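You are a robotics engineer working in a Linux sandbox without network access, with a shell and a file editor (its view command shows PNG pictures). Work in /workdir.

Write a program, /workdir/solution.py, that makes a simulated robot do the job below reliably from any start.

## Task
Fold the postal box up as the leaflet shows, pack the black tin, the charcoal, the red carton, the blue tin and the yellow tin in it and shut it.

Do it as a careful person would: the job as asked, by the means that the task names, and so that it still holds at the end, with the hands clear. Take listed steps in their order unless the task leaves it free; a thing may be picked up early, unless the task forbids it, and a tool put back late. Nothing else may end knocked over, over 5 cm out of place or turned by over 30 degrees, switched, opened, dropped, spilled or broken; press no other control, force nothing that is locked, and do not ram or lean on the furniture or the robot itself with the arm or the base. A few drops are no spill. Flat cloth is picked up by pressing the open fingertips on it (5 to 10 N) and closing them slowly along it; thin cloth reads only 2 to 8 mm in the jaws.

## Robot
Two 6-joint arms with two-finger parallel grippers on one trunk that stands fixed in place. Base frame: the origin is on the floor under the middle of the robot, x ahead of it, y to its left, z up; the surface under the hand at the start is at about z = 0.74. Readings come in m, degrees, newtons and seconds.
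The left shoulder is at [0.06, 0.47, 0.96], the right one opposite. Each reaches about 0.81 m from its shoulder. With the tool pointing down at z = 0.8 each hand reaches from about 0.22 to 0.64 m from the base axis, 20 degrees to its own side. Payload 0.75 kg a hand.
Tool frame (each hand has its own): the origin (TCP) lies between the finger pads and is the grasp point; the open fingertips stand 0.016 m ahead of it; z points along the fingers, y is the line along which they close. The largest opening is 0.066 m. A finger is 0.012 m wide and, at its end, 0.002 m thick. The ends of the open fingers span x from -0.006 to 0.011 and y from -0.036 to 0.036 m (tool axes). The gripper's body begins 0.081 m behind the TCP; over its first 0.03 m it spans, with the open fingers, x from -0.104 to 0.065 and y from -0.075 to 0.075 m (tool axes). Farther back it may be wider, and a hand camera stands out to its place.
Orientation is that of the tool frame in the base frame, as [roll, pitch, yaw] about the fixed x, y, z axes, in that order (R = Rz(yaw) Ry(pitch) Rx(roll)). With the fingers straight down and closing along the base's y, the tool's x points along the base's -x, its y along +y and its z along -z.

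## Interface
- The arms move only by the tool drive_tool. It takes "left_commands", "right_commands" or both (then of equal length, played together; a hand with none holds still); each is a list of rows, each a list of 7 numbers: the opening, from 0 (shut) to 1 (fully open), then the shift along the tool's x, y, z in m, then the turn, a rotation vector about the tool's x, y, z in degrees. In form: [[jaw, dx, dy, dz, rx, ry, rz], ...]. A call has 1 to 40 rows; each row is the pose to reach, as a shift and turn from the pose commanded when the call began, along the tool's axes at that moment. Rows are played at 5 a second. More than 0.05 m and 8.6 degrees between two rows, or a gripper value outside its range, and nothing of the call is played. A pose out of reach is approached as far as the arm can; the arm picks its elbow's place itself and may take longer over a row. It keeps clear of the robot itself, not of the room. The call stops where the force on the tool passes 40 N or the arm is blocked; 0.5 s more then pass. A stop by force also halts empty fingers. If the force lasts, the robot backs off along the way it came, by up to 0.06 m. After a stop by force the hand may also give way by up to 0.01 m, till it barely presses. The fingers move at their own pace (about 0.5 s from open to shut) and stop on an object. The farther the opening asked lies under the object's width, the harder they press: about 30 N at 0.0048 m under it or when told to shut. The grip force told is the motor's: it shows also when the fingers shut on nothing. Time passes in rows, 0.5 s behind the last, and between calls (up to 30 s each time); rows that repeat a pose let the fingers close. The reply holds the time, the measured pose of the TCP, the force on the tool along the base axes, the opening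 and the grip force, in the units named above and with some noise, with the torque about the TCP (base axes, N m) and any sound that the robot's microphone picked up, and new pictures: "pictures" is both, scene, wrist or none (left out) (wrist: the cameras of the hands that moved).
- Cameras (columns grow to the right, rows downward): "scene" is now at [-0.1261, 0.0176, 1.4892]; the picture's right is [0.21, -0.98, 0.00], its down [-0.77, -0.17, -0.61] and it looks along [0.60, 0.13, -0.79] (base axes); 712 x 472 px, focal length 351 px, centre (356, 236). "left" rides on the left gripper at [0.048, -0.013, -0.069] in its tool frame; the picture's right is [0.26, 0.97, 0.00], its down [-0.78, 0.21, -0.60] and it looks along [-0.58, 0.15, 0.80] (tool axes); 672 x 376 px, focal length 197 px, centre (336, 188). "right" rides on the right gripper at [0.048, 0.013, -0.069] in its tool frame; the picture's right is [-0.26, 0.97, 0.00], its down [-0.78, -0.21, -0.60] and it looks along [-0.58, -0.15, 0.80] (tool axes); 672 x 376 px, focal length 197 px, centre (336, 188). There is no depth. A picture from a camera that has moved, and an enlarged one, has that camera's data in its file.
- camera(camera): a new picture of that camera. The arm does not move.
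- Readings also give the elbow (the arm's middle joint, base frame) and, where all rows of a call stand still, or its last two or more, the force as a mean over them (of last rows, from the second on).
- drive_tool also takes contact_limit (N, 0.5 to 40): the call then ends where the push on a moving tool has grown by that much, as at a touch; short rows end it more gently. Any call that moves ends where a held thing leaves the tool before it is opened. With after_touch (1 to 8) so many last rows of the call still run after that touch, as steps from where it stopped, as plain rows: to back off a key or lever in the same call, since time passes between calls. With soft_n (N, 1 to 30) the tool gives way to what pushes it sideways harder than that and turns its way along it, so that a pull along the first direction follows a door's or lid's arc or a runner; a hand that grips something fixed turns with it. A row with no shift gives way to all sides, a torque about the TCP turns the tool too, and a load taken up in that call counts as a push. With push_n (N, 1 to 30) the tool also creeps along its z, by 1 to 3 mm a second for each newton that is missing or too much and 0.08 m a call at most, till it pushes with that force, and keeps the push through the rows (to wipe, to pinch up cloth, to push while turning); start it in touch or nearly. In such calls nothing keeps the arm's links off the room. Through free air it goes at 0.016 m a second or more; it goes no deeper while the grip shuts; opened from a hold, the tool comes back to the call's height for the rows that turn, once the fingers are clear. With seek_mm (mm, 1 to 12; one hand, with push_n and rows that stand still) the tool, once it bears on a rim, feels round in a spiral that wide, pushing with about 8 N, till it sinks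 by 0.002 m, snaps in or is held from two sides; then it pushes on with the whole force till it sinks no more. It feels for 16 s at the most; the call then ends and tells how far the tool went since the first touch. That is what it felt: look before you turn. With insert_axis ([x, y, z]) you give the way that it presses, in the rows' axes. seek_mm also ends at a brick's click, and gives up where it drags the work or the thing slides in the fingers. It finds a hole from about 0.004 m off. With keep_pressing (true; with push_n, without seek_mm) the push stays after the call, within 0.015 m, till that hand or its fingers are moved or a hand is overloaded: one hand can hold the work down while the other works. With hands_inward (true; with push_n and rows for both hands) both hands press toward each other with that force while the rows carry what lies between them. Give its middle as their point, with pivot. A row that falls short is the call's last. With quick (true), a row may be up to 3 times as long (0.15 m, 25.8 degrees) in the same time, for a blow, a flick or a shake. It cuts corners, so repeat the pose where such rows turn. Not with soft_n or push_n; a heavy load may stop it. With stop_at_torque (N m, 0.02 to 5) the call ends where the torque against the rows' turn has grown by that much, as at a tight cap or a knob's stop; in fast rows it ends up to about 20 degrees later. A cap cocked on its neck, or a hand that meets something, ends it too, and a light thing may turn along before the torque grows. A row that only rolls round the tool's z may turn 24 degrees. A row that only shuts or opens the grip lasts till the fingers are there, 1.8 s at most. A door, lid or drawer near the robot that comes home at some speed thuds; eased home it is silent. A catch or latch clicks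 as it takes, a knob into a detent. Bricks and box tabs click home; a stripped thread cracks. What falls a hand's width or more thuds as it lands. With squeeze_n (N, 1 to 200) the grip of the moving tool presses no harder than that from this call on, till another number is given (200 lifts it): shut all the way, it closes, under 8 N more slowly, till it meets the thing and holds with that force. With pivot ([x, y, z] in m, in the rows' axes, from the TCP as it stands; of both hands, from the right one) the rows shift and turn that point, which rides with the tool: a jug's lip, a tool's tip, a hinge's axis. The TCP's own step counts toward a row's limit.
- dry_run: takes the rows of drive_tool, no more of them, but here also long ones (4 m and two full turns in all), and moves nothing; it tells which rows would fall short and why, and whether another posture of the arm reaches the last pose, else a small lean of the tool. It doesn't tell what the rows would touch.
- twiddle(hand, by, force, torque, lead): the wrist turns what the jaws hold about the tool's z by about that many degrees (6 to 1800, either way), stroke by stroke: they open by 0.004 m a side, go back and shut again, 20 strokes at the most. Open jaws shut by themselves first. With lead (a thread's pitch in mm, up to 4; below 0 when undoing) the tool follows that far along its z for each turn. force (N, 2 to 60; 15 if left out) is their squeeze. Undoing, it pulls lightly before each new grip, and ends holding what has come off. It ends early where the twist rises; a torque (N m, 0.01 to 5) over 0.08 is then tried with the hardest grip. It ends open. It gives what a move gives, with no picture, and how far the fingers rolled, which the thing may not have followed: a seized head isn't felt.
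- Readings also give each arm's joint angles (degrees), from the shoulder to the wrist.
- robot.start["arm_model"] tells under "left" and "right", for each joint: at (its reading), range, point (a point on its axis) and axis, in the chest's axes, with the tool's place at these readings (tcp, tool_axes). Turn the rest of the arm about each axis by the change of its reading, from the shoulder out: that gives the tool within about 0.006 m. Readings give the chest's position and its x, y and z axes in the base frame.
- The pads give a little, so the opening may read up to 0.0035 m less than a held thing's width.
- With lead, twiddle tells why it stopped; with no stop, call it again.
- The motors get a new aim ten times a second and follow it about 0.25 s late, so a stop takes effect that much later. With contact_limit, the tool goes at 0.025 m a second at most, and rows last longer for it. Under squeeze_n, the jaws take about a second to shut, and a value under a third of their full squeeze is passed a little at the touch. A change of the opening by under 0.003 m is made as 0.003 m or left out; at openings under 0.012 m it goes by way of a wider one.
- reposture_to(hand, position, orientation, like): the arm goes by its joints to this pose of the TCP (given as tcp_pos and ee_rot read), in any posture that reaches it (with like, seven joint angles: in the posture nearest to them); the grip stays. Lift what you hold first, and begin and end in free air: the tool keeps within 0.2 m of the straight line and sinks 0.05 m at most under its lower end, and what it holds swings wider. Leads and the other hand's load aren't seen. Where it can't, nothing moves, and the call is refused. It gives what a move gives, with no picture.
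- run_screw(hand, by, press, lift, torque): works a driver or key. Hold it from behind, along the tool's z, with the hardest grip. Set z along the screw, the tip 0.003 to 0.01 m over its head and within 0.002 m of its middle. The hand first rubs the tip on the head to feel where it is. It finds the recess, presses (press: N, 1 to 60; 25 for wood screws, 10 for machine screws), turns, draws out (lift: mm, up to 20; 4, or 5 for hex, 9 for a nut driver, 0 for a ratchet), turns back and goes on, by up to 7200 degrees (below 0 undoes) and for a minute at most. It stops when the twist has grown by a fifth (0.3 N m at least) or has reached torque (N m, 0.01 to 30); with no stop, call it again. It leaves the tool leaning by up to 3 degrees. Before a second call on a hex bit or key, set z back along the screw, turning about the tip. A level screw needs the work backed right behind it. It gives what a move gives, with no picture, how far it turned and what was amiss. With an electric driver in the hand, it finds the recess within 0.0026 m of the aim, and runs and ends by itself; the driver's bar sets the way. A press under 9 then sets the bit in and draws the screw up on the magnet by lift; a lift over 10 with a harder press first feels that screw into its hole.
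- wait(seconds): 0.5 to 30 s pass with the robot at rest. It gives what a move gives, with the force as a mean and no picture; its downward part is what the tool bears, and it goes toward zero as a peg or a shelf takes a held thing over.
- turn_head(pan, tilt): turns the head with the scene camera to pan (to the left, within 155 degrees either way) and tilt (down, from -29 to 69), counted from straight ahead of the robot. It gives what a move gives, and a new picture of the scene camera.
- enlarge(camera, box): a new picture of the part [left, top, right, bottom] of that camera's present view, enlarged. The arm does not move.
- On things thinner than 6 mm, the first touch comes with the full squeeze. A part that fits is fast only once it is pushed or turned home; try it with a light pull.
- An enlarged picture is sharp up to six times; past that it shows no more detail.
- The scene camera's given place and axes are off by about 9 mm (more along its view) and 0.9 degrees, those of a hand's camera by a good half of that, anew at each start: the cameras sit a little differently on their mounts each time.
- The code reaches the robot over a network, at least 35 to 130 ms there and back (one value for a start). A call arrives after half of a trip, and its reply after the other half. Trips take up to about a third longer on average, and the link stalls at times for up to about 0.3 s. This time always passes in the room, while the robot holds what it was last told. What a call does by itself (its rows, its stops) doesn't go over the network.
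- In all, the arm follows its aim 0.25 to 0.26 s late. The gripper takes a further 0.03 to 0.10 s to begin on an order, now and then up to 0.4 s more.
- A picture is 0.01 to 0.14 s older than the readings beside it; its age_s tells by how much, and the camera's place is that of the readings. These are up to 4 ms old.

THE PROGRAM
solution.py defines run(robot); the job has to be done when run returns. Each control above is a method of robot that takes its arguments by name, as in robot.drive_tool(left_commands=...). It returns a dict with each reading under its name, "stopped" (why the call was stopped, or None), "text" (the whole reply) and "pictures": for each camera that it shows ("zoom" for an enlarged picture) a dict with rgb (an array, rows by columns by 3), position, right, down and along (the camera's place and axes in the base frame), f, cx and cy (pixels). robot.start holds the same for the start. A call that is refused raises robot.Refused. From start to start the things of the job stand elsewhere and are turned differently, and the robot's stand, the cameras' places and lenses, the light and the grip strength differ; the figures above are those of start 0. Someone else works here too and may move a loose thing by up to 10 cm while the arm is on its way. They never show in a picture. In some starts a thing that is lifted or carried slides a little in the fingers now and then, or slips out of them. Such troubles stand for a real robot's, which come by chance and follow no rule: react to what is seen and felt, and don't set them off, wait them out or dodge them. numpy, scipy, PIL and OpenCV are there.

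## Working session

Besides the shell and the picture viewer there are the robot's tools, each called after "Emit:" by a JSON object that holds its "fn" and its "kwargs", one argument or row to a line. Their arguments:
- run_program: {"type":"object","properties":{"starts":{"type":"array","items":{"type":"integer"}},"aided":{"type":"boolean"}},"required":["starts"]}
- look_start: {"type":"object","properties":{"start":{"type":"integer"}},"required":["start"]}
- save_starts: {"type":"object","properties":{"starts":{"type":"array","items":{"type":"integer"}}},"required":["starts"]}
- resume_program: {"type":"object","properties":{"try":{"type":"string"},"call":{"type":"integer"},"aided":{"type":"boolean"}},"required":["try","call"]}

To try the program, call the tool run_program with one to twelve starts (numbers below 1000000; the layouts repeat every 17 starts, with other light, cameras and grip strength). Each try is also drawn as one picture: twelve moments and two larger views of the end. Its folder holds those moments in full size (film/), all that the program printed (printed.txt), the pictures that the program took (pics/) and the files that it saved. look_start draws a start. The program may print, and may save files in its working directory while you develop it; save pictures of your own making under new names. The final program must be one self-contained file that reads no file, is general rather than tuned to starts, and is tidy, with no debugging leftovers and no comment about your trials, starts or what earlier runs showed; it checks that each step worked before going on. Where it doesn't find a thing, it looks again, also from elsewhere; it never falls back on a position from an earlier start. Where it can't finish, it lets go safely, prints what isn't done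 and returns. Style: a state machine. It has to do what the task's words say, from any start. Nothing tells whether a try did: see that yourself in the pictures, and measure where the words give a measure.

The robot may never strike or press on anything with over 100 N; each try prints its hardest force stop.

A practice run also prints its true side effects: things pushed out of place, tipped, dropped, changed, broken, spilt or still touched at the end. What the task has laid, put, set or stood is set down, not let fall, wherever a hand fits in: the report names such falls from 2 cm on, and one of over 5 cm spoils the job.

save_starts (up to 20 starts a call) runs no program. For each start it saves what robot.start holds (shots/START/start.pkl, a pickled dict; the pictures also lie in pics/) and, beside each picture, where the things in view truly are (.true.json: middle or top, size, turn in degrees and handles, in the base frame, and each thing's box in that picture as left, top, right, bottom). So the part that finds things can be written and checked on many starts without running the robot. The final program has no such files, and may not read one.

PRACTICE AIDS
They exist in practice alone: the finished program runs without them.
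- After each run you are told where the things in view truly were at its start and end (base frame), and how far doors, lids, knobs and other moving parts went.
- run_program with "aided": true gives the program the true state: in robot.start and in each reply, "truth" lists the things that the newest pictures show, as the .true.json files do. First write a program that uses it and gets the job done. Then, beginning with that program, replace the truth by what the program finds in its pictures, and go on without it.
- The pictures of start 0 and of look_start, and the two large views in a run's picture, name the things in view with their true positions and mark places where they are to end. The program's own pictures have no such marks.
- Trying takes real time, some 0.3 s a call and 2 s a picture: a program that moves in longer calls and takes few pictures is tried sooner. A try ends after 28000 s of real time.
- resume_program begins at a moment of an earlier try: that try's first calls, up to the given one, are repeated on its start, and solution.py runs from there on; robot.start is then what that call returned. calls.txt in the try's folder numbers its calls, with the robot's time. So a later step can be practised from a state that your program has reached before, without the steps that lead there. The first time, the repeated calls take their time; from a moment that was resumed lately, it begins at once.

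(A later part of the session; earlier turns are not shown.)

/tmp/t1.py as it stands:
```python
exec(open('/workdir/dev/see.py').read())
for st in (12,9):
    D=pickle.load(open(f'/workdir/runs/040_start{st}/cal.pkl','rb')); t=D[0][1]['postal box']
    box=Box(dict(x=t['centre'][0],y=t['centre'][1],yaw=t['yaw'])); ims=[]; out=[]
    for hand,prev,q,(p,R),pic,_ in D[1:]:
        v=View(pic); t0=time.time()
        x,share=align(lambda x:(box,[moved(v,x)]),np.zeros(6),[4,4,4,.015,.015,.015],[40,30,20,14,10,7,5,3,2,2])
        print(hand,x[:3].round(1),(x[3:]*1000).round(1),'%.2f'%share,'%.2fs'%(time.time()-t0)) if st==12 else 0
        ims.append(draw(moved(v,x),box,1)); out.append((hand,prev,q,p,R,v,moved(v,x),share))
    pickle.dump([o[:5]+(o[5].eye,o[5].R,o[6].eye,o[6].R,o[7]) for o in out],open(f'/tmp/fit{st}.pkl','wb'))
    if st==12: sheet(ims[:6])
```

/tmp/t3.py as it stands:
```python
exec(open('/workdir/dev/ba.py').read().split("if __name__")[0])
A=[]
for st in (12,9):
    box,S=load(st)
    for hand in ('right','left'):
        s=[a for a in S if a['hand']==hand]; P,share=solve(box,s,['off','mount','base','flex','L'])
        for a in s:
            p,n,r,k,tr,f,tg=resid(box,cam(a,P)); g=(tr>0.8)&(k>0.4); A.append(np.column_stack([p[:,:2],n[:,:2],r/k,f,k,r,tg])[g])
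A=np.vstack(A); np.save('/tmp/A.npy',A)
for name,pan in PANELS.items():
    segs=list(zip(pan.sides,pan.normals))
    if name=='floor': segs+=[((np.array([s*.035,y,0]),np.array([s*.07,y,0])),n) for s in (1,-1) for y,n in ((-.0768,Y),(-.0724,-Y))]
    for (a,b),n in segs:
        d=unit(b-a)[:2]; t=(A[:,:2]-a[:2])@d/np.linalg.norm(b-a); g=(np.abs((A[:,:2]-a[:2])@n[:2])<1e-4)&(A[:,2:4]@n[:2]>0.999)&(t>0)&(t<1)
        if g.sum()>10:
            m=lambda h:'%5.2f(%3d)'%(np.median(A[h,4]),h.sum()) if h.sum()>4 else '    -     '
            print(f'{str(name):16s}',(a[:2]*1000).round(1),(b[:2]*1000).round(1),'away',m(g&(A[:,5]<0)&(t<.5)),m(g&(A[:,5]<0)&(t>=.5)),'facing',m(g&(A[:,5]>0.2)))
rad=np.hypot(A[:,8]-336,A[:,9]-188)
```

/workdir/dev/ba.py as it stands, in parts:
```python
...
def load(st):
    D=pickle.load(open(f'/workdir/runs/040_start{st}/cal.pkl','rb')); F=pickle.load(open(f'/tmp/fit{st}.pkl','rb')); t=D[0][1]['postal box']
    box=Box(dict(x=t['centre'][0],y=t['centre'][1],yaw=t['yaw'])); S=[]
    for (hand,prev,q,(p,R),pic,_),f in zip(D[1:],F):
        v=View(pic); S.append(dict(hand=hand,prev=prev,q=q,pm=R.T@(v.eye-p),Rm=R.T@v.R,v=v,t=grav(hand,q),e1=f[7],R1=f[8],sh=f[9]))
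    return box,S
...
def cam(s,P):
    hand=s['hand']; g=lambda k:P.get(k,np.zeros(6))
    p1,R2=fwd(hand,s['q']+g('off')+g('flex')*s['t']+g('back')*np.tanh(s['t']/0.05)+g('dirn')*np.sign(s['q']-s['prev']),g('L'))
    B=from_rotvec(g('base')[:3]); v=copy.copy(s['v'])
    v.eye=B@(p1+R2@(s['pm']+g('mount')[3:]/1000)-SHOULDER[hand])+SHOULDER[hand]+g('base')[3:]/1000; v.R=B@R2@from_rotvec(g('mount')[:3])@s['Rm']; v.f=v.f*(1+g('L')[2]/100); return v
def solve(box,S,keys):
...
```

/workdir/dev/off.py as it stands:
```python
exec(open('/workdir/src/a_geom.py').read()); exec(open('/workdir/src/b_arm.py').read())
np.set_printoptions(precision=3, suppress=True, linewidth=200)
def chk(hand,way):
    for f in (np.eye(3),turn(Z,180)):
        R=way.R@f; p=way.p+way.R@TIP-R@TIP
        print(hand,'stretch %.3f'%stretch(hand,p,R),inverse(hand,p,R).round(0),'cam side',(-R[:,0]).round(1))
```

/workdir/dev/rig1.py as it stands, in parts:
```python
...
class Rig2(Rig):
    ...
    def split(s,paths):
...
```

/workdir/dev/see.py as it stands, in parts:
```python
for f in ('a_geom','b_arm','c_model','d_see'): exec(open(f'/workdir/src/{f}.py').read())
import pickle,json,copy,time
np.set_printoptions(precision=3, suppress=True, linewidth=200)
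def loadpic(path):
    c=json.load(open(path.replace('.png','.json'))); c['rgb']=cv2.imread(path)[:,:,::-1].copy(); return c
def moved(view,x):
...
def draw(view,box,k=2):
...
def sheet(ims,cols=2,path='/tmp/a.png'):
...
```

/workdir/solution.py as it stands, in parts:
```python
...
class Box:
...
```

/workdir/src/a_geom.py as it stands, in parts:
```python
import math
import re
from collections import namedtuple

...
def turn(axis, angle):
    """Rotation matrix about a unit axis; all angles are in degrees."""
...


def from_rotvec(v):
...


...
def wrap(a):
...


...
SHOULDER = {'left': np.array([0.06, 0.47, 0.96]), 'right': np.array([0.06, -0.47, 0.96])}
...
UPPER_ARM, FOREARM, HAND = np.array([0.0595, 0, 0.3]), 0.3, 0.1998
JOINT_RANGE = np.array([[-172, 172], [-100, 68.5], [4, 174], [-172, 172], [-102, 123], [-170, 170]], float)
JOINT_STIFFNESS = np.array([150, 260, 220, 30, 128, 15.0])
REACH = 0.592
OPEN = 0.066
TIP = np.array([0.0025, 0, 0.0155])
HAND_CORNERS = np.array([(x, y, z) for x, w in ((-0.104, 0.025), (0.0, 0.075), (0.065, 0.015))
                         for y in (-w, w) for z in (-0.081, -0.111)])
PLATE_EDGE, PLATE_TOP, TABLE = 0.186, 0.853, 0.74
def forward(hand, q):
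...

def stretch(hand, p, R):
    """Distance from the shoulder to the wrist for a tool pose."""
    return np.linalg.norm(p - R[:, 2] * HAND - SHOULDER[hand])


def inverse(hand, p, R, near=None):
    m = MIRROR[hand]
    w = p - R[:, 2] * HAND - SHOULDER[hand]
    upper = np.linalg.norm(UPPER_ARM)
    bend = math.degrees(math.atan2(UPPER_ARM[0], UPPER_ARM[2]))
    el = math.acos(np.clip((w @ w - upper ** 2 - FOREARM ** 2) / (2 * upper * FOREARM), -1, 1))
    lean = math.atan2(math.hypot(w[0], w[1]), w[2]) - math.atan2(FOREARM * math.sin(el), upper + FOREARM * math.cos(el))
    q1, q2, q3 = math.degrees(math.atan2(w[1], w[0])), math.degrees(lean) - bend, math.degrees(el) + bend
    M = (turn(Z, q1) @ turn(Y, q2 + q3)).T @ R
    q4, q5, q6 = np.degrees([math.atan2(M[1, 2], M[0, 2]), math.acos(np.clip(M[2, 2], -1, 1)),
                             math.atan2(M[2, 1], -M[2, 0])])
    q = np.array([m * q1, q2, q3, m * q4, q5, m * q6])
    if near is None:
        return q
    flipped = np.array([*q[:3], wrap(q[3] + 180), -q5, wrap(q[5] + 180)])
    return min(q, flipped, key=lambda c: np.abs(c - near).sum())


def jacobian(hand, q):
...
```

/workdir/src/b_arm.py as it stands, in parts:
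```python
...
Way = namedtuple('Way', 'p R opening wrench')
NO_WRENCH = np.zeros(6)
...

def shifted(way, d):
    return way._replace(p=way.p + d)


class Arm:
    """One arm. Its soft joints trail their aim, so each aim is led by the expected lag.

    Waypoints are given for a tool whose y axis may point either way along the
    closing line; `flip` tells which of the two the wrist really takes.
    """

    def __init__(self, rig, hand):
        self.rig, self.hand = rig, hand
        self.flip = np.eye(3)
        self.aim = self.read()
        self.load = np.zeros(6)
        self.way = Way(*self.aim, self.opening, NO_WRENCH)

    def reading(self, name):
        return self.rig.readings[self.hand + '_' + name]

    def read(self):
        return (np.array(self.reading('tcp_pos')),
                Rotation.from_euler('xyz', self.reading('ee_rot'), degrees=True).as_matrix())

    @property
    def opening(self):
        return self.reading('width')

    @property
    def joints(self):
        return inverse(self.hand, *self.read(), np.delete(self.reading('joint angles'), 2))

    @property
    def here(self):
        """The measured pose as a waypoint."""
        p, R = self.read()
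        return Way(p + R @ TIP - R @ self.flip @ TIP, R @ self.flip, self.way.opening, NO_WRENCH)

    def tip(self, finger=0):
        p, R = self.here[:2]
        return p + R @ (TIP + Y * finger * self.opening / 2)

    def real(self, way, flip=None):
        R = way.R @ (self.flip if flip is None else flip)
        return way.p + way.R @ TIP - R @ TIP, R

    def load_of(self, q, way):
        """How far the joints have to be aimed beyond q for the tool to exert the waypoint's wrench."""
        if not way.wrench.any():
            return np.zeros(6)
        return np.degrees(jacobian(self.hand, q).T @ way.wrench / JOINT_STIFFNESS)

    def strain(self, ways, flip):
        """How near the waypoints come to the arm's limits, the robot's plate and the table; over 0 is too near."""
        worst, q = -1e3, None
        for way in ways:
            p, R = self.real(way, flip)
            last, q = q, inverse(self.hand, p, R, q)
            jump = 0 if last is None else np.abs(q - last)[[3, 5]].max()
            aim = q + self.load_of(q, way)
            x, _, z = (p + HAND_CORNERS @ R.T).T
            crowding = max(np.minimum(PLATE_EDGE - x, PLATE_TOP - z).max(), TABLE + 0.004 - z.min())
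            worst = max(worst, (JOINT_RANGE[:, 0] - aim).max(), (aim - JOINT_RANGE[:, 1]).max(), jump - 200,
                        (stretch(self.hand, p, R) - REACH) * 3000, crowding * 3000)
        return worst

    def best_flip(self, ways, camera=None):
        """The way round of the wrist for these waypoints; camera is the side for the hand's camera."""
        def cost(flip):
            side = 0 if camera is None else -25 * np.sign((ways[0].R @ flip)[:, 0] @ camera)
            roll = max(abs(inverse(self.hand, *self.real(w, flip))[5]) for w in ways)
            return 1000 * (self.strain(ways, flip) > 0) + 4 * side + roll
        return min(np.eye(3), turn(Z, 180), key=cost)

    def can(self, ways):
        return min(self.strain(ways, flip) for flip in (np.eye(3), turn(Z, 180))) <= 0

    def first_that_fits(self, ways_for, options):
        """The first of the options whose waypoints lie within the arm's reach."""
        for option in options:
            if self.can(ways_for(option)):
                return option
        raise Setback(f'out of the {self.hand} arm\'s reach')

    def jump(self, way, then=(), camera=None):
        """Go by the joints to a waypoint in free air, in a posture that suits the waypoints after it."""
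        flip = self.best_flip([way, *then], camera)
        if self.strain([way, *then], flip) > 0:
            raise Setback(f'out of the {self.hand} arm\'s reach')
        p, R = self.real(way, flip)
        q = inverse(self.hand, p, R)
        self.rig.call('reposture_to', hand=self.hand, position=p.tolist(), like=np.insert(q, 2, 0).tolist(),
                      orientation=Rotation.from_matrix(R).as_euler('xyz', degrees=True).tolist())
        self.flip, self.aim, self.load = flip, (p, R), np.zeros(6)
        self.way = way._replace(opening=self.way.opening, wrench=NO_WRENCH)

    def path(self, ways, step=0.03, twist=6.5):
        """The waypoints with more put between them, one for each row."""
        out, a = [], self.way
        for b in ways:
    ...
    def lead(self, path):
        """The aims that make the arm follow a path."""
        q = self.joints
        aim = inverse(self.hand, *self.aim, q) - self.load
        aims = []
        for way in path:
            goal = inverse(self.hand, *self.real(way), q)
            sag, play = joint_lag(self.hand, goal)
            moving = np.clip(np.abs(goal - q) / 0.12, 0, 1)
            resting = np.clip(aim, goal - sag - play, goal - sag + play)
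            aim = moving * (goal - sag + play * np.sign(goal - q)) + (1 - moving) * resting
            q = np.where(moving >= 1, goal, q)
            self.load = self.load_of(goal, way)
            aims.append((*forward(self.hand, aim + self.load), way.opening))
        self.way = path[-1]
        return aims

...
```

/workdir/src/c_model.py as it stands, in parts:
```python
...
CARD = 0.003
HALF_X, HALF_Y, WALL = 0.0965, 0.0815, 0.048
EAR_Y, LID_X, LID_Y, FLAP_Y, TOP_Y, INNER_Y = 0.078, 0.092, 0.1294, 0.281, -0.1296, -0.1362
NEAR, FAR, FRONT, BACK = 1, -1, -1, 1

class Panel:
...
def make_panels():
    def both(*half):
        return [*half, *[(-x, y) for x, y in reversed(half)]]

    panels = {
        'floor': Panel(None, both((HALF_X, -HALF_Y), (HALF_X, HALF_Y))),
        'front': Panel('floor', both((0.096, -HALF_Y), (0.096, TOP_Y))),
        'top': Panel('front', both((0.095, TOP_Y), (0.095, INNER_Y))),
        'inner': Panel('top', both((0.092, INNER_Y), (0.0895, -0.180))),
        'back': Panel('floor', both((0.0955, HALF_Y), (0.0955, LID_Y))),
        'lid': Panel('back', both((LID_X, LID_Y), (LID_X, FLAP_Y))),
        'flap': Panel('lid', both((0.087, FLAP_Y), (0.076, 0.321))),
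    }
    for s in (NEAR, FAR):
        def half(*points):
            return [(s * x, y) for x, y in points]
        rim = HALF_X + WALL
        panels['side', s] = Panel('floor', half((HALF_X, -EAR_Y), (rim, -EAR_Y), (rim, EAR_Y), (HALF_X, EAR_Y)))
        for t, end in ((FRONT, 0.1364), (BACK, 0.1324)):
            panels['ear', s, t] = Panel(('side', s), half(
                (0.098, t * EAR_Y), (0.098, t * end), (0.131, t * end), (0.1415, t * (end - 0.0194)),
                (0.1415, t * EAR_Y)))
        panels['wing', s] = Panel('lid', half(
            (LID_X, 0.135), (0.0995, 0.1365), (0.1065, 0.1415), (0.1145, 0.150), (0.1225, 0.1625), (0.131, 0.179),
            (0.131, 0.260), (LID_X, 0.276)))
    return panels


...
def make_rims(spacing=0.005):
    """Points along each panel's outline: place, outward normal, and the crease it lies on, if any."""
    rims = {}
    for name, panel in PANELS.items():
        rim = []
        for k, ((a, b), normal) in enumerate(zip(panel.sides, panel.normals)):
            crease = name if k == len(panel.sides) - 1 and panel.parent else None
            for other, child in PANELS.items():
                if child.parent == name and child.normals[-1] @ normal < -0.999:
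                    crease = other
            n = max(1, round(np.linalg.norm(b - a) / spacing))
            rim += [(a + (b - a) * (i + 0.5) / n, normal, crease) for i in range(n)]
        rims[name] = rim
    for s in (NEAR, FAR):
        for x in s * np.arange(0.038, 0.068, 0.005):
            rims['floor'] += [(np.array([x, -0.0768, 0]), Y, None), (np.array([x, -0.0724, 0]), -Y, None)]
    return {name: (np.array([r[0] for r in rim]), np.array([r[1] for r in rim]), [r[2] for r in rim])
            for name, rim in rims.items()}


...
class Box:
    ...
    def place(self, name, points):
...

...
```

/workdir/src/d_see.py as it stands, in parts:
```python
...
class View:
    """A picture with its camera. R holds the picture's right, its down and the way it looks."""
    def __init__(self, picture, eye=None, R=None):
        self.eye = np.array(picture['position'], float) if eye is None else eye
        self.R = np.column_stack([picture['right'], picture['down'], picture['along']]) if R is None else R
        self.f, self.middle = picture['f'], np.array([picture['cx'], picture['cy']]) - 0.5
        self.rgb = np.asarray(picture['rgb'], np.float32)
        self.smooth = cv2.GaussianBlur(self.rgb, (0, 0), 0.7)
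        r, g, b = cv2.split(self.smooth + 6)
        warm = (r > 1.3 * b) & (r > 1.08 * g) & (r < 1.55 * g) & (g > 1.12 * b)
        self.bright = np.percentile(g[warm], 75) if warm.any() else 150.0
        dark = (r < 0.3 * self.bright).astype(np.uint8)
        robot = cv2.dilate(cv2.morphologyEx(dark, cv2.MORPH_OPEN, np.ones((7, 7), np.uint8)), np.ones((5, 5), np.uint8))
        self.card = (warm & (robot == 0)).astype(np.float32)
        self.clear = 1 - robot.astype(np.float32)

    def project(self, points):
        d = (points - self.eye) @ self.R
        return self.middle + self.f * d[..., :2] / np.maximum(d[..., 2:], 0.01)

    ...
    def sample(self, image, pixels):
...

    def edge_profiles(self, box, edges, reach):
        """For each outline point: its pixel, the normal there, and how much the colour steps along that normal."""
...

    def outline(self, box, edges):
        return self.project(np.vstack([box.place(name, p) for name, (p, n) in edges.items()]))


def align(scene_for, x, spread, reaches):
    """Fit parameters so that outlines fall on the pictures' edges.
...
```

```bash
cd /workdir; python3 - <<'E'
s=open('src/c_model.py').read()
s=s.replace("0.0965, 0.0815, 0.048","0.0965, 0.0815, 0.0467")
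s=s.replace("both((0.096, -HALF_Y), (0.096, TOP_Y))","both((0.0962, -HALF_Y), (0.0962, TOP_Y))")
s=s.replace("both((0.095, TOP_Y), (0.095, INNER_Y))","both((0.0925, TOP_Y), (0.0925, INNER_Y))")
s=s.replace("both((0.092, INNER_Y), (0.0895, -0.180))","both((0.0923, INNER_Y), (0.0898, -0.1803))")
s=s.replace("both((0.087, FLAP_Y), (0.076, 0.321))","both((0.0868, FLAP_Y), (0.0753, 0.3208))")
s=s.replace("((FRONT, 0.1364), (BACK, 0.1324))","((FRONT, 0.1366), (BACK, 0.1326))")
s=s.replace("""(0.098, t * EAR_Y), (0.098, t * end), (0.131, t * end), (0.1415, t * (end - 0.0194)),
                (0.1415, t * EAR_Y)))""","""(0.0988, t * EAR_Y), (0.0988, t * end), (0.1312, t * end), (0.1413, t * (end - 0.0196)),
                (0.1413, t * EAR_Y)))""")
s=s.replace("""(0.1145, 0.150), (0.1225, 0.1625), (0.131, 0.179),
            (0.131, 0.260), (LID_X, 0.276)))""","""(0.1149, 0.150), (0.123, 0.1625), (0.1312, 0.1785),
            (0.1312, 0.2592), (LID_X, 0.2744)))""")
s=s.replace("""        rims[name] = rim
""","""        rims[name] = [r for r in rim if not (name == 'inner' and TABS[0] < abs(r[0][0]) < TABS[1] and r[2] is None)]
""")
s=s.replace("np.arange(0.038, 0.068, 0.005)","np.arange(TABS[0] + 0.006, TABS[1] - 0.005, spacing)").replace("-0.0768, 0]), Y","-0.0766, 0]), Y").replace("-0.0724, 0]), -Y","-0.0722, 0]), -Y")
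s=s.replace("NEAR, FAR, FRONT","TABS = 0.032, 0.073\nNEAR, FAR, FRONT")
open('src/c_model.py','w').write(s)
E
python3 /tmp/t1.py >/dev/null; python3 dev/ba.py | sed 's/array//g'; python3 /tmp/t3.py | awk '{print}' | grep -E "side|inner|flap|top"
```

```text
12 right 0.308 mad px 1.098 mean 0.11 
12 right 0.412 mad px 0.453 mean 0.04 {'off': ([-0.42,  0.13, -0.16,  1.02,  2.58,  1.83]), 'mount': ([-0.07, -0.17,  0.13, -8.76, -4.39,  6.61]), 'base': ([ 0.29,  0.18, -0.03,  7.03,  0.38, -0.29])}
12 right 0.427 mad px 0.392 mean -0.00 {'off': ([-0.44, -0.27, -0.23,  0.97,  2.41,  1.83]), 'mount': ([-0.09, -0.14,  0.14, -8.76, -4.69,  7.38]), 'base': ([ 0.37,  0.17, -0.02,  8.42,  1.7 , -0.11]), 'flex': ([ 0.  ,  0.02,  0.22,  0.39, -0.03,  0.  ])}
12 right 0.434 mad px 0.288 mean -0.00 {'off': ([-0.52, -0.86,  0.18,  0.94,  2.63,  1.74]), 'mount': ([-0.12, -0.18,  0.12, -8.22, -4.85,  4.08]), 'base': ([-0.05,  0.62, -0.03, 10.81,  4.94, -3.25]), 'flex': ([ 0.  ,  0.03, -0.06, -0.04, -0.08,  0.  ]), 'L': ([-3.48, -3.52, -0.03,  0.  ,  0.  ,  0.  ])}
12 left 0.617 mad px 0.457 mean -0.02 
12 left 0.648 mad px 0.353 mean -0.01 {'off': ([ 0.53,  1.04, -0.16, -0.61, -2.06, -0.29]), 'mount': ([-0.19, -0.36,  0.04,  2.35, -2.5 ,  0.48]), 'base': ([-0.84, -0.34, -0.02, -2.32,  1.63, -0.61])}
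12 left 0.650 mad px 0.311 mean -0.01 {'off': ([ 0.54,  1.39, -0.68, -0.61, -2.17, -0.27]), 'mount': ([-0.2 , -0.31,  0.04,  2.14, -2.55,  2.14]), 'base': ([-1.03, -0.45, -0.03, -2.41,  2.11,  1.09]), 'flex': ([-0.  , -0.02,  0.19,  0.38,  0.07,  0.  ])}
12 left 0.656 mad px 0.256 mean -0.03 {'off': ([ 0.54,  0.05,  0.43, -0.61, -2.19, -0.26]), 'mount': ([-0.19, -0.37,  0.02,  2.42, -2.59, -0.6 ]), 'base': ([-0.03,  0.11, -0.05,  2.42, -5.72, -1.35]), 'flex': ([ 0.  , -0.  , -0.11,  0.02,  0.08,  0.  ]), 'L': ([-3.45, -4.83, -0.36,  0.  ,  0.  ,  0.  ])}
9 right 0.308 mad px 1.176 mean 0.07 
9 right 0.448 mad px 0.470 mean 0.04 {'off': ([-0.28,  0.1 ,  0.69,  1.37,  1.75,  1.06]), 'mount': ([ 0.12, -0.14,  0.02,  2.34,  3.92, -7.51]), 'base': ([ 0.13, -0.37, -0.03, 11.35, -1.16,  0.25])}
9 right 0.465 mad px 0.395 mean -0.00 {'off': ([-0.29, -0.11,  0.4 ,  1.27,  1.7 ,  1.12]), 'mount': ([ 0.11, -0.12,  0.02,  2.56,  3.73, -6.48]), 'base': ([ 0.24, -0.33, -0.02, 12.18, -0.62,  1.27]), 'flex': ([-0.  ,  0.03,  0.2 ,  0.49,  0.03,  0.  ])}
9 right 0.473 mad px 0.311 mean -0.00 {'off': ([-0.31,  0.24,  0.36,  1.26,  1.77,  1.08]), 'mount': ([ 0.1 , -0.16,  0.03,  2.81,  3.67, -8.38]), 'base': ([ 0.07, -0.14, -0.03, 13.42,  0.72,  0.44]), 'flex': ([ 0.  , -0.02,  0.03,  0.13,  0.09,  0.  ]), 'L': ([-3.13, -3.16, -0.2 ,  0.  ,  0.  ,  0.  ])}
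9 left 0.502 mad px 0.916 mean 0.02 
9 left 0.606 mad px 0.452 mean -0.01 {'off': ([ 0.22,  0.54, -0.52, -0.79,  3.99,  1.62]), 'mount': ([-0.08,  0.24, -0.08, -5.53,  0.43,  3.65]), 'base': ([-0.65,  0.25, -0.01, 11.46, -1.9 , -2.66])}
9 left 0.618 mad px 0.411 mean -0.02 {'off': ([ 0.18,  1.79, -1.49, -0.77,  4.08,  1.54]), 'mount': ([-0.1 ,  0.2 , -0.09, -5.35,  0.48,  3.92]), 'base': ([-0.97,  0.07, -0.01, 10.87, -1.75, -0.82]), 'flex': ([-0.  , -0.08,  0.2 ,  0.31, -0.21, -0.  ])}
9 left 0.622 mad px 0.364 mean -0.04 {'off': ([ 0.2 ,  0.4 , -0.69, -0.68,  4.05,  1.54]), 'mount': ([-0.07,  0.17, -0.08, -5.31,  0.71,  2.86]), 'base': ([-0.19,  0.32, -0.01, 14.58, -8.86, -2.12]), 'flex': ([ 0.  , -0.02,  0.02,  0.17, -0.17,  0.  ]), 'L': ([-3.94, -3.79, -0.19,  0.  ,  0.  ,  0.  ])}
top              [  92.5 -129.6] [  92.5 -136.2] away     -       0.09( 36) facing     -     
top              [ -92.5 -136.2] [ -92.5 -129.6] away     -      -0.14( 56) facing     -     
inner            [  92.3 -136.2] [  89.8 -180.3] away  0.21(136)  0.12(177) facing  0.21( 18)
inner            [  89.8 -180.3] [ -89.8 -180.3] away  0.14(338)  0.21(311) facing  0.07(133)
inner            [ -89.8 -180.3] [ -92.3 -136.2] away  0.13(234)  0.17(212) facing     -     
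flap             [ 86.8 281. ] [ 75.3 320.8] away -0.06(103) -0.22( 94) facing     -     
flap             [ 75.3 320.8] [-75.3 320.8] away -0.29(109) -0.36(111) facing     -     
flap             [-75.3 320.8] [-86.8 281. ] away -0.18( 57) -0.09( 67) facing     -     
('side', 1)      [143.2 -78. ] [143.2  78. ] away -0.09(866) -0.04(1001) facing     -     
('side', -1)     [-143.2  -78. ] [-143.2   78. ] away -0.09(849)  0.01(832) facing     -     
```

```bash
cd /workdir; cat > /tmp/t4.py <<'E'
exec(open('/workdir/dev/ba.py').read().split("if __name__")[0])
k=2500; ys=np.arange(-0.2,0.34,1/k); xs=np.arange(-0.16,0.16,1/k); Yg,Xg=np.meshgrid(ys,xs); acc=0; W=0
for st in (12,9):
    box,S=load(st)
    for hand in ('right',):
        s=[a for a in S if a['hand']==hand]; P,share=solve(box,s,['off','mount','base','flex','L'])
        for a in s:
            v=cam(a,P); Pw=np.stack([Xg,Yg,0*Xg+0.003],-1)@box.R.T+box.centre; uv=v.project(Pw); d=Pw-v.eye; dist=np.linalg.norm(d,axis=-1)
            g=cv2.erode(v.sample(v.clear,uv),np.ones((15,15))); w=g*(abs(d[...,2])/dist**3)**2; acc=acc+w[...,None]*v.sample(v.rgb,uv); W=W+w
im=acc/(W[...,None]+1e-9); g=im[...,1]
def dips(prof,ax,cands):
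    hp=prof-cv2.GaussianBlur(prof[None],(0,0),15)[0]
    for c in cands:
        i=np.where(abs(ax-c)<0.005)[0]; w=np.clip(-hp[i],0,None)**2; print('  %.4f -> %.4f'%(c,(w*ax[i]).sum()/w.sum()),end='')
    print()
dips(g[abs(xs)<0.03].mean(0),ys,[-0.133,-0.0815,0.0815,0.1294,0.281]); dips(g[:,abs(ys)<0.06].mean(1),xs,[-.0965,.0965]); dips(g[:,abs(ys-.21)<0.04].mean(1),xs,[-.092,.092])
cv2.imwrite('/tmp/a.png',np.clip(im,0,255).astype(np.uint8)[:,:,::-1])
import glob,collections
C=collections.defaultdict(list)
for f in glob.glob('/workdir/shots/*/pics/*.true.json'):
    T={t['name']:t for t in json.load(open(f))['things']}
    if 'postal box' not in T: continue
    b=T['postal box']; ax=[t['axis'] for n,t in T.items() if 'axis' in t and 'wall' in n and 'postal' in n]
    R=turn(Z,b['yaw'])
    for n,t in T.items():
        if n.startswith('postal box ') and 'pivot' in t: C[n].append(np.r_[((np.array(t['pivot'])-b['centre'])@R)[:2],((np.array(t['centre'])-b['centre'])@R)[:2]])
for n in sorted(C): print(n,len(C[n]),np.mean(C[n],0)*1000)
E
python3 /tmp/t4.py
```

```text
  -0.1330 -> -0.1331  -0.0815 -> -0.0799  0.0815 -> 0.0819  0.1294 -> 0.1295  0.2810 -> 0.2814
  -0.0965 -> -0.0959  0.0965 -> 0.0946
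  -0.0920 -> -0.0918  0.0920 -> 0.0901
postal box back wall 33 [  0.25  81.6    0.26 105.78]
postal box front wall 48 [   0.26  -81.67    0.21 -105.84]
postal box inner wall 42 [   0.21 -136.22    0.22 -159.97]
postal box left back ear 6 [-120.64   78.48 -119.66  105.32]
postal box left front ear 24 [-121.24  -78.15 -120.41 -107.17]
postal box left side 15 [ -96.25    0.26 -120.28   -0.07]
postal box lid 3 [  0.94 129.35   1.14 205.57]
postal box right back ear 36 [121.38  78.24 120.39 105.16]
postal box right front ear 45 [ 121.56  -78.02  120.58 -107.26]
postal box right lid wing 6 [ 91.96 206.84 110.05 209.88]
postal box right side 51 [ 96.55   0.19 120.84   0.19]
postal box wall top 45 [   0.16 -129.61    0.19 -133.03]
```

View /tmp/a.png

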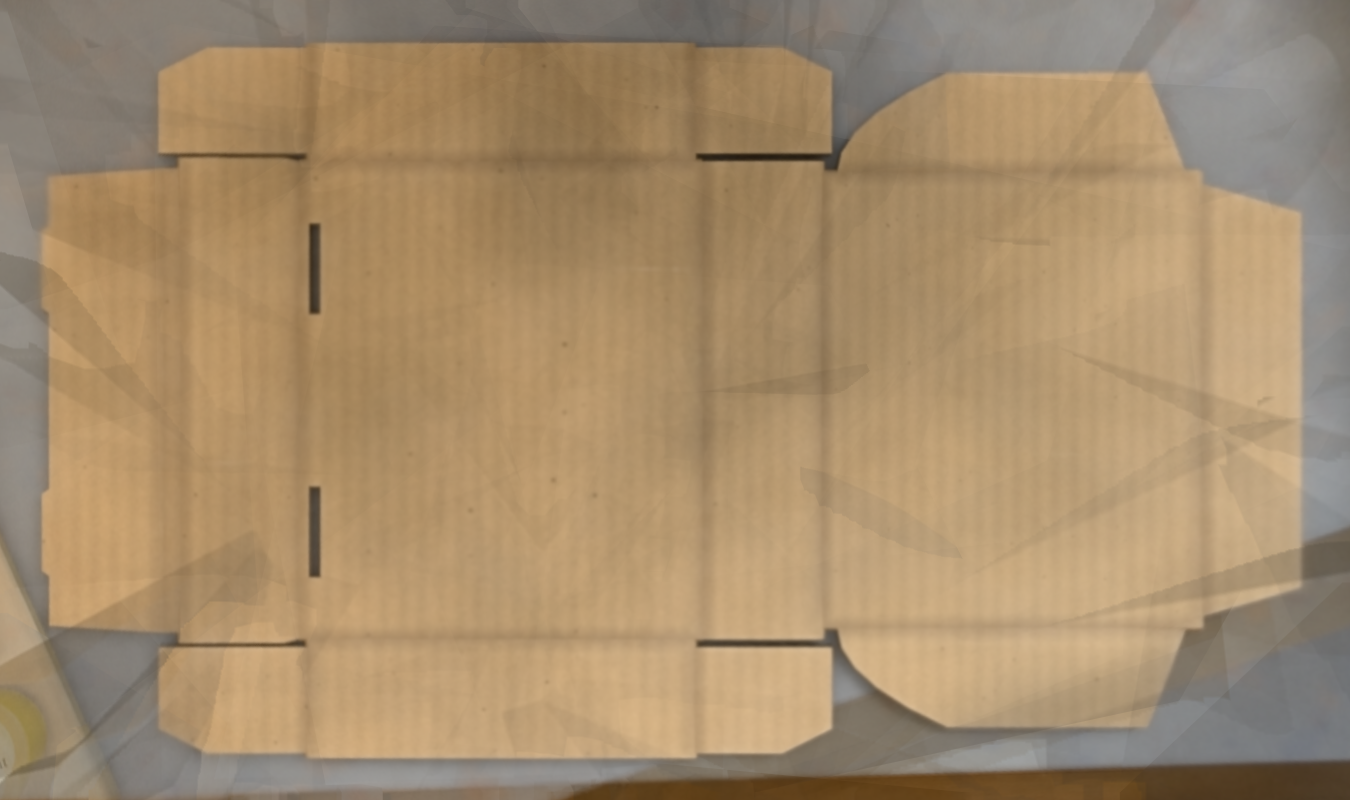

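```bash
cd /workdir
python3 - <<'E'
s=open('src/b_arm.py').read()
old=s[s.index("class Arm:"):s.index("    def best_flip(")]
new='''class Arm:
    """One arm. Its soft joints trail their aim, so each aim is led by the expected lag.

    Waypoints are true poses; `errors` holds how the arm and its camera differ from their readings.
    They are given for a tool whose y axis may point either way along the closing line;
    `flip` tells which of the two the wrist really takes.
    """

    # Joint offsets (6), shift (3) and tilt (2) of the shoulder, stretch of the links, turn (3) and shift (3) of the camera.
    ERROR_SPREAD = np.array([0.6, 1, 1, 2, 3, 2, *[0.008] * 3, 0.4, 0.4, 0.012, *[0.4] * 3, *[0.006] * 3])

    def __init__(self, rig, hand):
        self.rig, self.hand = rig, hand
        self.errors = np.zeros(len(self.ERROR_SPREAD))
        self.flip = np.eye(3)
        self.aim = self.read()
        self.load = np.zeros(6)
        self.way = Way(*self.aim, self.opening, NO_WRENCH)

    def reading(self, name):
        return self.rig.readings[self.hand + '_' + name]

    def read(self):
        return (np.array(self.reading('tcp_pos')),
                Rotation.from_euler('xyz', self.reading('ee_rot'), degrees=True).as_matrix())

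    @property
    def opening(self):
        return self.reading('width')

    @property
    def joints(self):
        return inverse(self.hand, *self.read(), np.delete(self.reading('joint angles'), 2))

    def pose_at(self, q, errors=None):
        """Where the tool truly is when the joints read q."""
        e = self.errors if errors is None else errors
        p, R = forward(self.hand, q + e[:6])
        shoulder, tilt = SHOULDER[self.hand], turn(X, e[9]) @ turn(Y, e[10])
        wrist = shoulder + e[6:9] + tilt @ (p - R[:, 2] * HAND - shoulder) * (1 + e[11])
        return wrist + tilt @ R[:, 2] * HAND, tilt @ R

    def joints_for(self, way, near=None, flip=None):
        """What the joints read when the tool is truly at the waypoint."""
        e, R = self.errors, way.R @ (self.flip if flip is None else flip)
        shoulder, tilt = SHOULDER[self.hand], turn(X, e[9]) @ turn(Y, e[10])
        wrist = way.p + way.R @ TIP - R @ (TIP + Z * HAND)
        wrist, R = shoulder + tilt.T @ (wrist - shoulder - e[6:9]) / (1 + e[11]), tilt.T @ R
        return inverse(self.hand, wrist + R[:, 2] * HAND, R, near) - e[:6]

    @property
    def here(self):
        """The measured pose as a waypoint."""
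        p, R = self.pose_at(self.joints)
        return Way(p + R @ TIP - R @ self.flip @ TIP, R @ self.flip, self.way.opening, NO_WRENCH)

    def tip(self, finger=0):
        p, R = self.here[:2]
        return p + R @ (TIP + Y * finger * self.opening / 2)

    def camera_pose(self, q, picture, errors=None):
        """The true place and axes of the hand's camera for a picture that was taken at q."""
        e = self.errors if errors is None else errors
        (p0, R0), (p, R) = forward(self.hand, q), self.pose_at(q, e)
        return (p + R @ (R0.T @ (picture['position'] - p0) + e[15:18]),
                R @ turn(X, e[12]) @ turn(Y, e[13]) @ turn(Z, e[14]) @ R0.T @ camera_axes(picture))

    def load_of(self, q, way):
        """How far the joints have to be aimed beyond q for the tool to exert the waypoint's wrench."""
        if not way.wrench.any():
            return np.zeros(6)
        return np.degrees(jacobian(self.hand, q).T @ way.wrench / JOINT_STIFFNESS)

    def strain(self, ways, flip):
        """How near the waypoints come to the arm's limits, the robot's plate and the table; over 0 is too near."""
        worst, q = -1e3, None
        for way in ways:
            last, q = q, self.joints_for(way, q, flip)
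            jump = 0 if last is None else np.abs(q - last)[[3, 5]].max()
            aim = q + self.load_of(q, way)
            p, R = forward(self.hand, q)
            x, _, z = (p + HAND_CORNERS @ R.T).T
            lowest = (way.p + HAND_CORNERS @ (way.R @ flip).T)[:, 2].min()
            crowding = max(np.minimum(PLATE_EDGE - x, PLATE_TOP - z).max(), TABLE + 0.004 - lowest)
            worst = max(worst, (JOINT_RANGE[:, 0] - aim).max(), (aim - JOINT_RANGE[:, 1]).max(), jump - 200,
                        crowding * 1000)
        return worst

'''
s=s.replace(old,new)
s=s.replace("abs(inverse(self.hand, *self.real(w, flip))[5])","abs(self.joints_for(w, None, flip)[5])")
s=s.replace("""        p, R = self.real(way, flip)
        q = inverse(self.hand, p, R)
""","""        q = self.joints_for(way, None, flip)
        p, R = forward(self.hand, q)
""")
s=s.replace("goal = inverse(self.hand, *self.real(way), q)","goal = self.joints_for(way, q)")
s=s.replace("def shifted(way, d):","""def camera_axes(picture):
    return np.column_stack([picture['right'], picture['down'], picture['along']])


def shifted(way, d):""")
open('src/b_arm.py','w').write(s)
E
python3 - <<'E'
exec(open('/workdir/src/a_geom.py').read())
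for q3 in (11.2,15,20,25,30,35,36,40):
    p,R=forward('right',[0,40,q3,0,0,0]); print(q3,round(stretch('right',p,R),4))
E
grep -rh "out of reach" runs/*/printed.txt | head -5
```

```text
11.2 0.6058
15 0.6055
20 0.6041
25 0.6015
30 0.5977
35 0.5928
36 0.5917
40 0.5868
   TEXT right hand out of reach, approached as far as the arm can: row 2 (row 2: joint 6 at its end (1 is at the shoulder); short by 0.022 m and 1.0 degrees)
   TEXT right hand out of reach, approached as far as the arm can: row 3 (row 3: joint 6 at its end (1 is at the shoulder); short by 0.008 m and 1.0 degrees)
   TEXT right hand out of reach, approached as far as the arm can: row 2 (row 2: joint 6 at its end (1 is at the shoulder); short by 0.003 m and 1.0 degrees)
   TEXT right hand out of reach, approached as far as the arm can: row 10 (row 10: joint 2 at its end (1 is at the shoulder); short by 0.003 m and 1.0 degrees)
   TEXT right hand out of reach, approached as far as the arm can: row 6 (row 6: joint 2 at its end (1 is at the shoulder); short by 0.005 m and 5.0 degrees)
```

```bash
cd /workdir; python3 - <<'E'
s=open('src/a_geom.py').read()
s=s.replace("[4, 174]","[35, 174]").replace("REACH = 0.592\n","")
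a=s.index("def stretch("); b=s.index("def inverse(")
open('dev/off.py','a').write(s[a:b]); s=s[:a]+s[b:]
open('src/a_geom.py','w').write(s)
s=open('src/d_see.py').read()
s=s.replace("np.column_stack([picture['right'], picture['down'], picture['along']]) if R is None else R","camera_axes(picture) if R is None else R")
s=s.replace("""    def project(self, points):""","""    def seen_from(self, eye, R):
        view = copy.copy(self)
        view.eye, view.R = eye, R
        return view

    def project(self, points):""")
s+='''

GRID = 0.004
GRID_X, GRID_Y = np.arange(0.10, 0.85, GRID), np.arange(-0.80, 0.50, GRID)


def plan_of(view, image, z=TABLE):
    """An image of the view as seen from straight above; rows run along x, columns along y."""
    x, y = np.meshgrid(GRID_X, GRID_Y, indexing='ij')
    return view.sample(image, view.project(np.stack([x, y, np.full_like(x, z)], axis=-1)))


def footprint(box, corner, shape):
    """Mask of the grid cells under the box, in a grid that begins at this corner."""
    mask = np.zeros(shape, np.uint8)
    for name, panel in PANELS.items():
        cells = (box.place(name, panel.outline)[:, :2] - corner) / GRID
        cv2.fillConvexPoly(mask, np.round(cells[:, ::-1] * 16).astype(np.int32), 1, shift=4)
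    return mask


def find_blank(view):
    """The flat blank as the card-coloured patch of its shape; None if there is none."""
    half, best = 90, (0.55, None)
    plan = cv2.copyMakeBorder(plan_of(view, view.card), *[half] * 4, cv2.BORDER_CONSTANT)
    for yaw in range(0, 360, 4):
        shape = footprint(Box({'x': 0, 'y': 0, 'yaw': yaw}), -half * GRID, (2 * half + 1,) * 2)
        ring = cv2.dilate(shape, np.ones((13, 13), np.uint8)) - shape
        pattern = (shape / shape.sum() - 0.6 * ring / ring.sum()).astype(np.float32)
        _, score, _, (j, i) = cv2.minMaxLoc(cv2.matchTemplate(plan, pattern, cv2.TM_CCORR))
        if score > best[0]:
            best = score, Box({'x': GRID_X[i], 'y': GRID_Y[j], 'yaw': yaw})
    return best[1]


def fit_box(views, box, spreads, reaches):
    """The box with the values named in spreads fitted to the views, and the share of its outline that fits."""
    def scene_for(x):
        return box.but(dict(zip(spreads, x))), views
    x, share = align(scene_for, [box[name] for name in spreads], list(spreads.values()), reaches)
    return scene_for(x)[0], share


def fit_camera(view, box, reaches):
    """The view with its camera moved to where the box looks as it does in the picture."""
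    def scene_for(x):
        return box, [view.seen_from(view.eye + x[:3], from_rotvec(x[3:]) @ view.R)]
    return scene_for(align(scene_for, np.zeros(6), [0.012] * 3 + [1] * 3, reaches)[0])[1][0]
'''
open('src/d_see.py','w').write(s)
s=open('src/a_geom.py').read(); open('src/a_geom.py','w').write("import copy\n"+s.replace("import re\n",""))
E
cat > /tmp/t5.py <<'E'
exec(open('/workdir/dev/see.py').read())
ims=[]
for st in range(17):
    pic=loadpic(f'/workdir/shots/{st}/pics/000_scene.png'); T={t['name']:t for t in json.load(open(f'/workdir/shots/{st}/pics/000_scene.true.json'))['things']}
    v=View(pic); t0=time.time(); b=find_blank(v); t=T['postal box']
    if b is None: print(st,'none'); continue
    b,sh=fit_box([v],b,{'x':.02,'y':.02,'yaw':4},[5,4,3,2,2])
    print(st,(b.centre-t['centre'])[:2].round(3),round(wrap(b['yaw']-t['yaw']),1),round(sh,2),round(time.time()-t0,2))
    ims.append(plan_of(v,v.rgb).astype(np.uint8)[::-1,::-1,::-1])
sheet(ims[:16],4)
E
python3 /tmp/t5.py
```

```text
0 [-0.009 -0.014] 1.1 0.75 0.16
1 [ 0.026 -0.022] -0.9 0.33 0.15
2 [ 0.028 -0.012] -0.2 0.51 0.15
3 [-0.008  0.003] 1.1 0.71 0.16
4 [-0.021  0.01 ] -0.1 0.82 0.15
5 [-0.012  0.008] -0.1 0.77 0.16
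6 [-0.009 -0.006] -0.4 0.85 0.16
7 [-0.005  0.029] -1.0 0.81 0.15
8 [-0.013 -0.008] -0.3 0.74 0.16
9 [-0.019  0.008] -0.5 0.72 0.16
10 [-0.006 -0.003] -0.0 0.64 0.15
11 [-0.01   0.004] 0.3 0.6 0.16
12 [0.001 0.008] -0.3 0.89 0.16
13 [-0.009  0.001] -0.2 0.82 0.15
14 [ 0.005 -0.017] -0.6 0.74 0.15
15 [-0.011  0.002] 0.1 0.83 0.15
16 [-0.007 -0.005] -0.9 0.78 0.15
```

View /tmp/a.png

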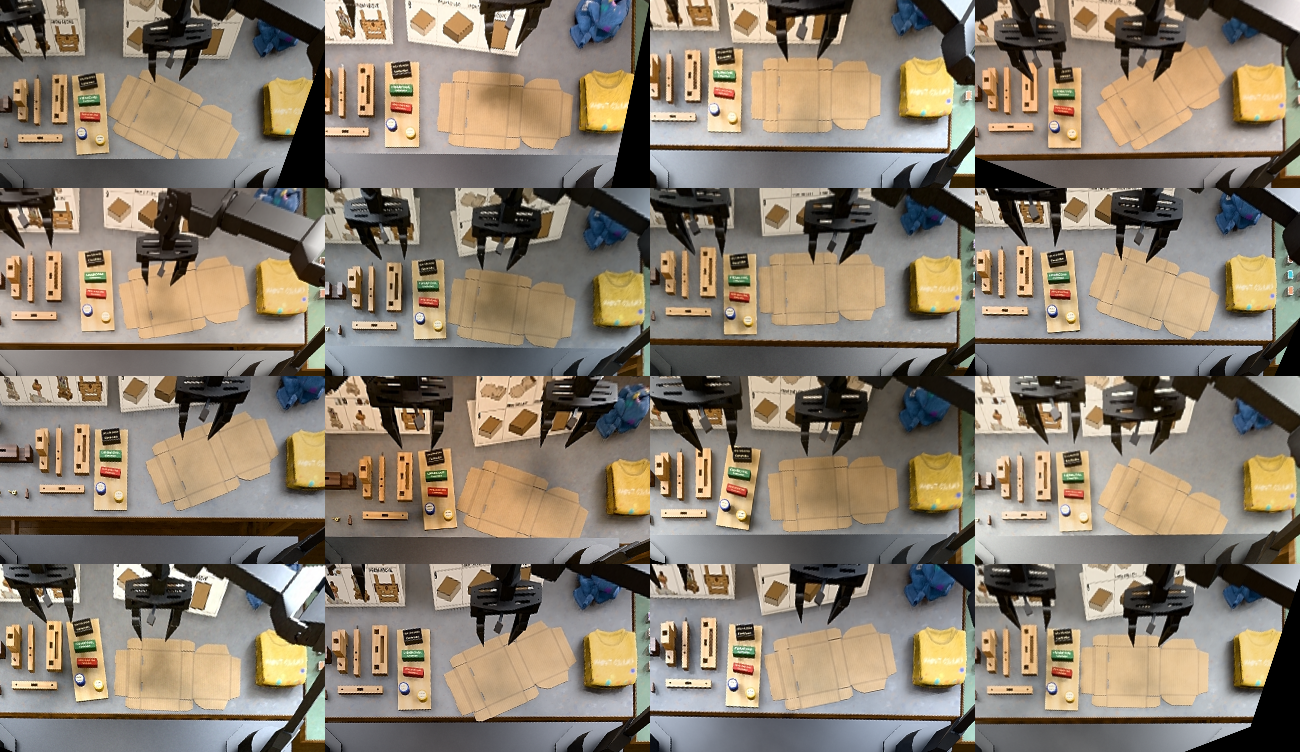

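```bash
cd /workdir; cat >> src/d_see.py <<'E'


def fit_arm(arm, shots, box, loose):
    """The arm's errors from pictures of the flat blank, as (joints, picture); loose lets the blank move too."""
    views = [View(picture) for _, picture in shots]
    n = len(arm.errors)

    def scene_for(x):
        return (box.but(dict(zip(('x', 'y', 'yaw'), x[n:]))),
                [view.seen_from(*arm.camera_pose(q, picture, x[:n])) for view, (q, picture) in zip(views, shots)])

    start = [*np.zeros(n), box['x'], box['y'], box['yaw']]
    spread = [*arm.ERROR_SPREAD, *np.array([0.02, 0.02, 1.0]) * (1 if loose else 1e-3)]
    x, _ = align(scene_for, start, spread, (45, 35, 28, 20, 14, 10, 7, 5, 3, 2, 2))
    box, views = scene_for(x)
    return x[:n], box, [view.agreement(box) for view in views]
E
python3 - <<'E'
s=open('/workdir/src/d_see.py').read()
s=s.replace("""    def outline(self, box, edges):""","""    def agreement(self, box, names=PANELS):
        \"\"\"The share of the outline that lies on an edge, of the part that the robot doesn't hide.\"\"\"
        edges = box.edges(self.eye, names)
        if not edges:
            return 0.0
        uv, _, step = self.edge_profiles(box, edges, 1)
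        return np.clip((step.max(axis=1) - 0.04) / 0.08, 0, 1).sum() / (self.sample(self.clear, uv[None]).sum() + 5)

    def outline(self, box, edges):""")
open('/workdir/src/d_see.py','w').write(s)
E
cat > /tmp/t6.py <<'E'
exec(open('/workdir/dev/see.py').read())
np.set_printoptions(precision=2)
rng=np.random.default_rng(0)
for st in (12,9):
    D=pickle.load(open(f'/workdir/runs/040_start{st}/cal.pkl','rb')); t=D[0][1]['postal box']
    box=Box(dict(x=t['centre'][0],y=t['centre'][1],yaw=t['yaw']))
    for hand in ('right','left'):
        arm=Arm.__new__(Arm); arm.hand=hand; arm.errors=np.zeros(18)
        S=[(d[2],d[4]) for d in D[1:] if d[0]==hand]
        def tips(e,b): return np.array([(( (lambda p,R:p+R@TIP)(*arm.pose_at(q,e)))-b.centre)@b.R for q,_ in S])*1000
        t0=time.time(); e,b,ag=fit_arm(arm,S,box,True); ref=tips(e,b)
        print(st,hand,'%.1fs'%(time.time()-t0),e[:6],e[6:9]*1000,e[9:12],e[12:15],e[15:]*1000,'agree',np.min(ag).round(2),np.median(ag).round(2),'raw tip err',np.abs(tips(0*e,box)-ref).mean(0))
        for n in (6,9,12):
            o=[]
            for k in range(5):
                sub=[S[i] for i in rng.permutation(len(S))[:n]]; b0=box.but({'x':box['x']+rng.normal()*.015,'y':box['y']+rng.normal()*.012,'yaw':box['yaw']+rng.normal()*.7})
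                e1,b1,ag=fit_arm(arm,sub,b0,True); d=np.linalg.norm(tips(e1,b1)-ref,axis=1); o.append('%.1f/%.1f(%.2f)'%(d.mean(),d.max(),min(ag)))
            print('   ',n,*o)
E
python3 /tmp/t6.py
```

```text
12 right 4.4s [-0.18 -0.42 -0.05  0.95  2.56  1.77] [ 1.51  0.21 -1.83] [ 0.02  0.53 -0.01] [-0.1  -0.18  0.1 ] [-8.22 -4.8   4.65] agree 0.82 0.91 raw tip err [1.83 4.7  1.62]
    6 0.6/1.6(0.86) 0.9/2.0(0.83) 1.3/1.7(0.87) 0.9/1.6(0.88) 0.4/1.0(0.85)
    9 0.4/0.8(0.84) 0.7/1.0(0.82) 0.2/0.5(0.84) 0.2/0.3(0.86) 0.9/1.2(0.86)
    12 0.3/0.5(0.86) 0.4/0.9(0.83) 0.9/1.0(0.83) 0.3/0.5(0.82) 0.2/0.3(0.82)
12 left 2.4s [ 0.2   0.15  0.12 -0.61 -2.21 -0.25] [-0.5  -0.5  -1.09] [-0.21  0.01 -0.01] [-0.2  -0.38  0.01] [ 2.76 -2.73 -0.69] agree 0.8 0.9 raw tip err [1.18 7.53 1.46]
    6 1.0/1.0(0.88) 2.0/2.3(0.80) 0.8/1.2(0.89) 0.5/0.7(0.87) 0.7/0.8(0.83)
    9 0.3/0.3(0.80) 0.1/0.2(0.80) 0.2/0.3(0.80) 0.2/0.3(0.80) 0.3/0.3(0.80)
    12 0.2/0.3(0.80) 0.3/0.4(0.88) 0.2/0.4(0.80) 0.2/0.3(0.80) 0.1/0.2(0.80)
9 right 4.5s [-0.11  0.03  0.48  1.27  1.8   1.09] [ 1.88  0.2  -0.47] [ 0.03 -0.11 -0.01] [ 0.12 -0.19  0.03] [ 3.1   3.75 -9.17] agree 0.77 0.88 raw tip err [3.9  4.59 1.87]
    6 0.5/1.0(0.84) 0.4/0.8(0.86) 0.5/0.8(0.79) 0.9/1.5(0.83) 1.7/2.5(0.84)
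    9 0.9/1.4(0.84) 0.3/0.6(0.79) 0.4/0.7(0.86) 0.3/0.5(0.77) 0.2/0.5(0.77)
    12 0.4/0.6(0.80) 0.2/0.3(0.77) 0.5/0.7(0.83) 0.4/0.8(0.77) 0.2/0.3(0.77)
9 left 2.4s [ 0.01 -0.15 -0.34 -0.69  3.92  1.6 ] [ 1.77 -1.25 -3.71] [-0.12  0.38 -0.01] [-0.07  0.21 -0.06] [-5.3   0.68  2.61] agree 0.79 0.87 raw tip err [4.35 8.06 5.61]
    6 0.4/0.8(0.84) 2.9/3.8(0.88) 4.0/5.0(0.84) 0.5/0.9(0.85) 1.4/3.3(0.84)
    9 1.4/1.8(0.79) 0.3/0.5(0.79) 0.6/1.1(0.79) 1.7/1.8(0.81) 1.5/1.6(0.80)
    12 0.3/0.4(0.80) 0.3/0.5(0.84) 0.5/0.7(0.80) 1.2/1.4(0.80) 0.6/0.7(0.78)
```

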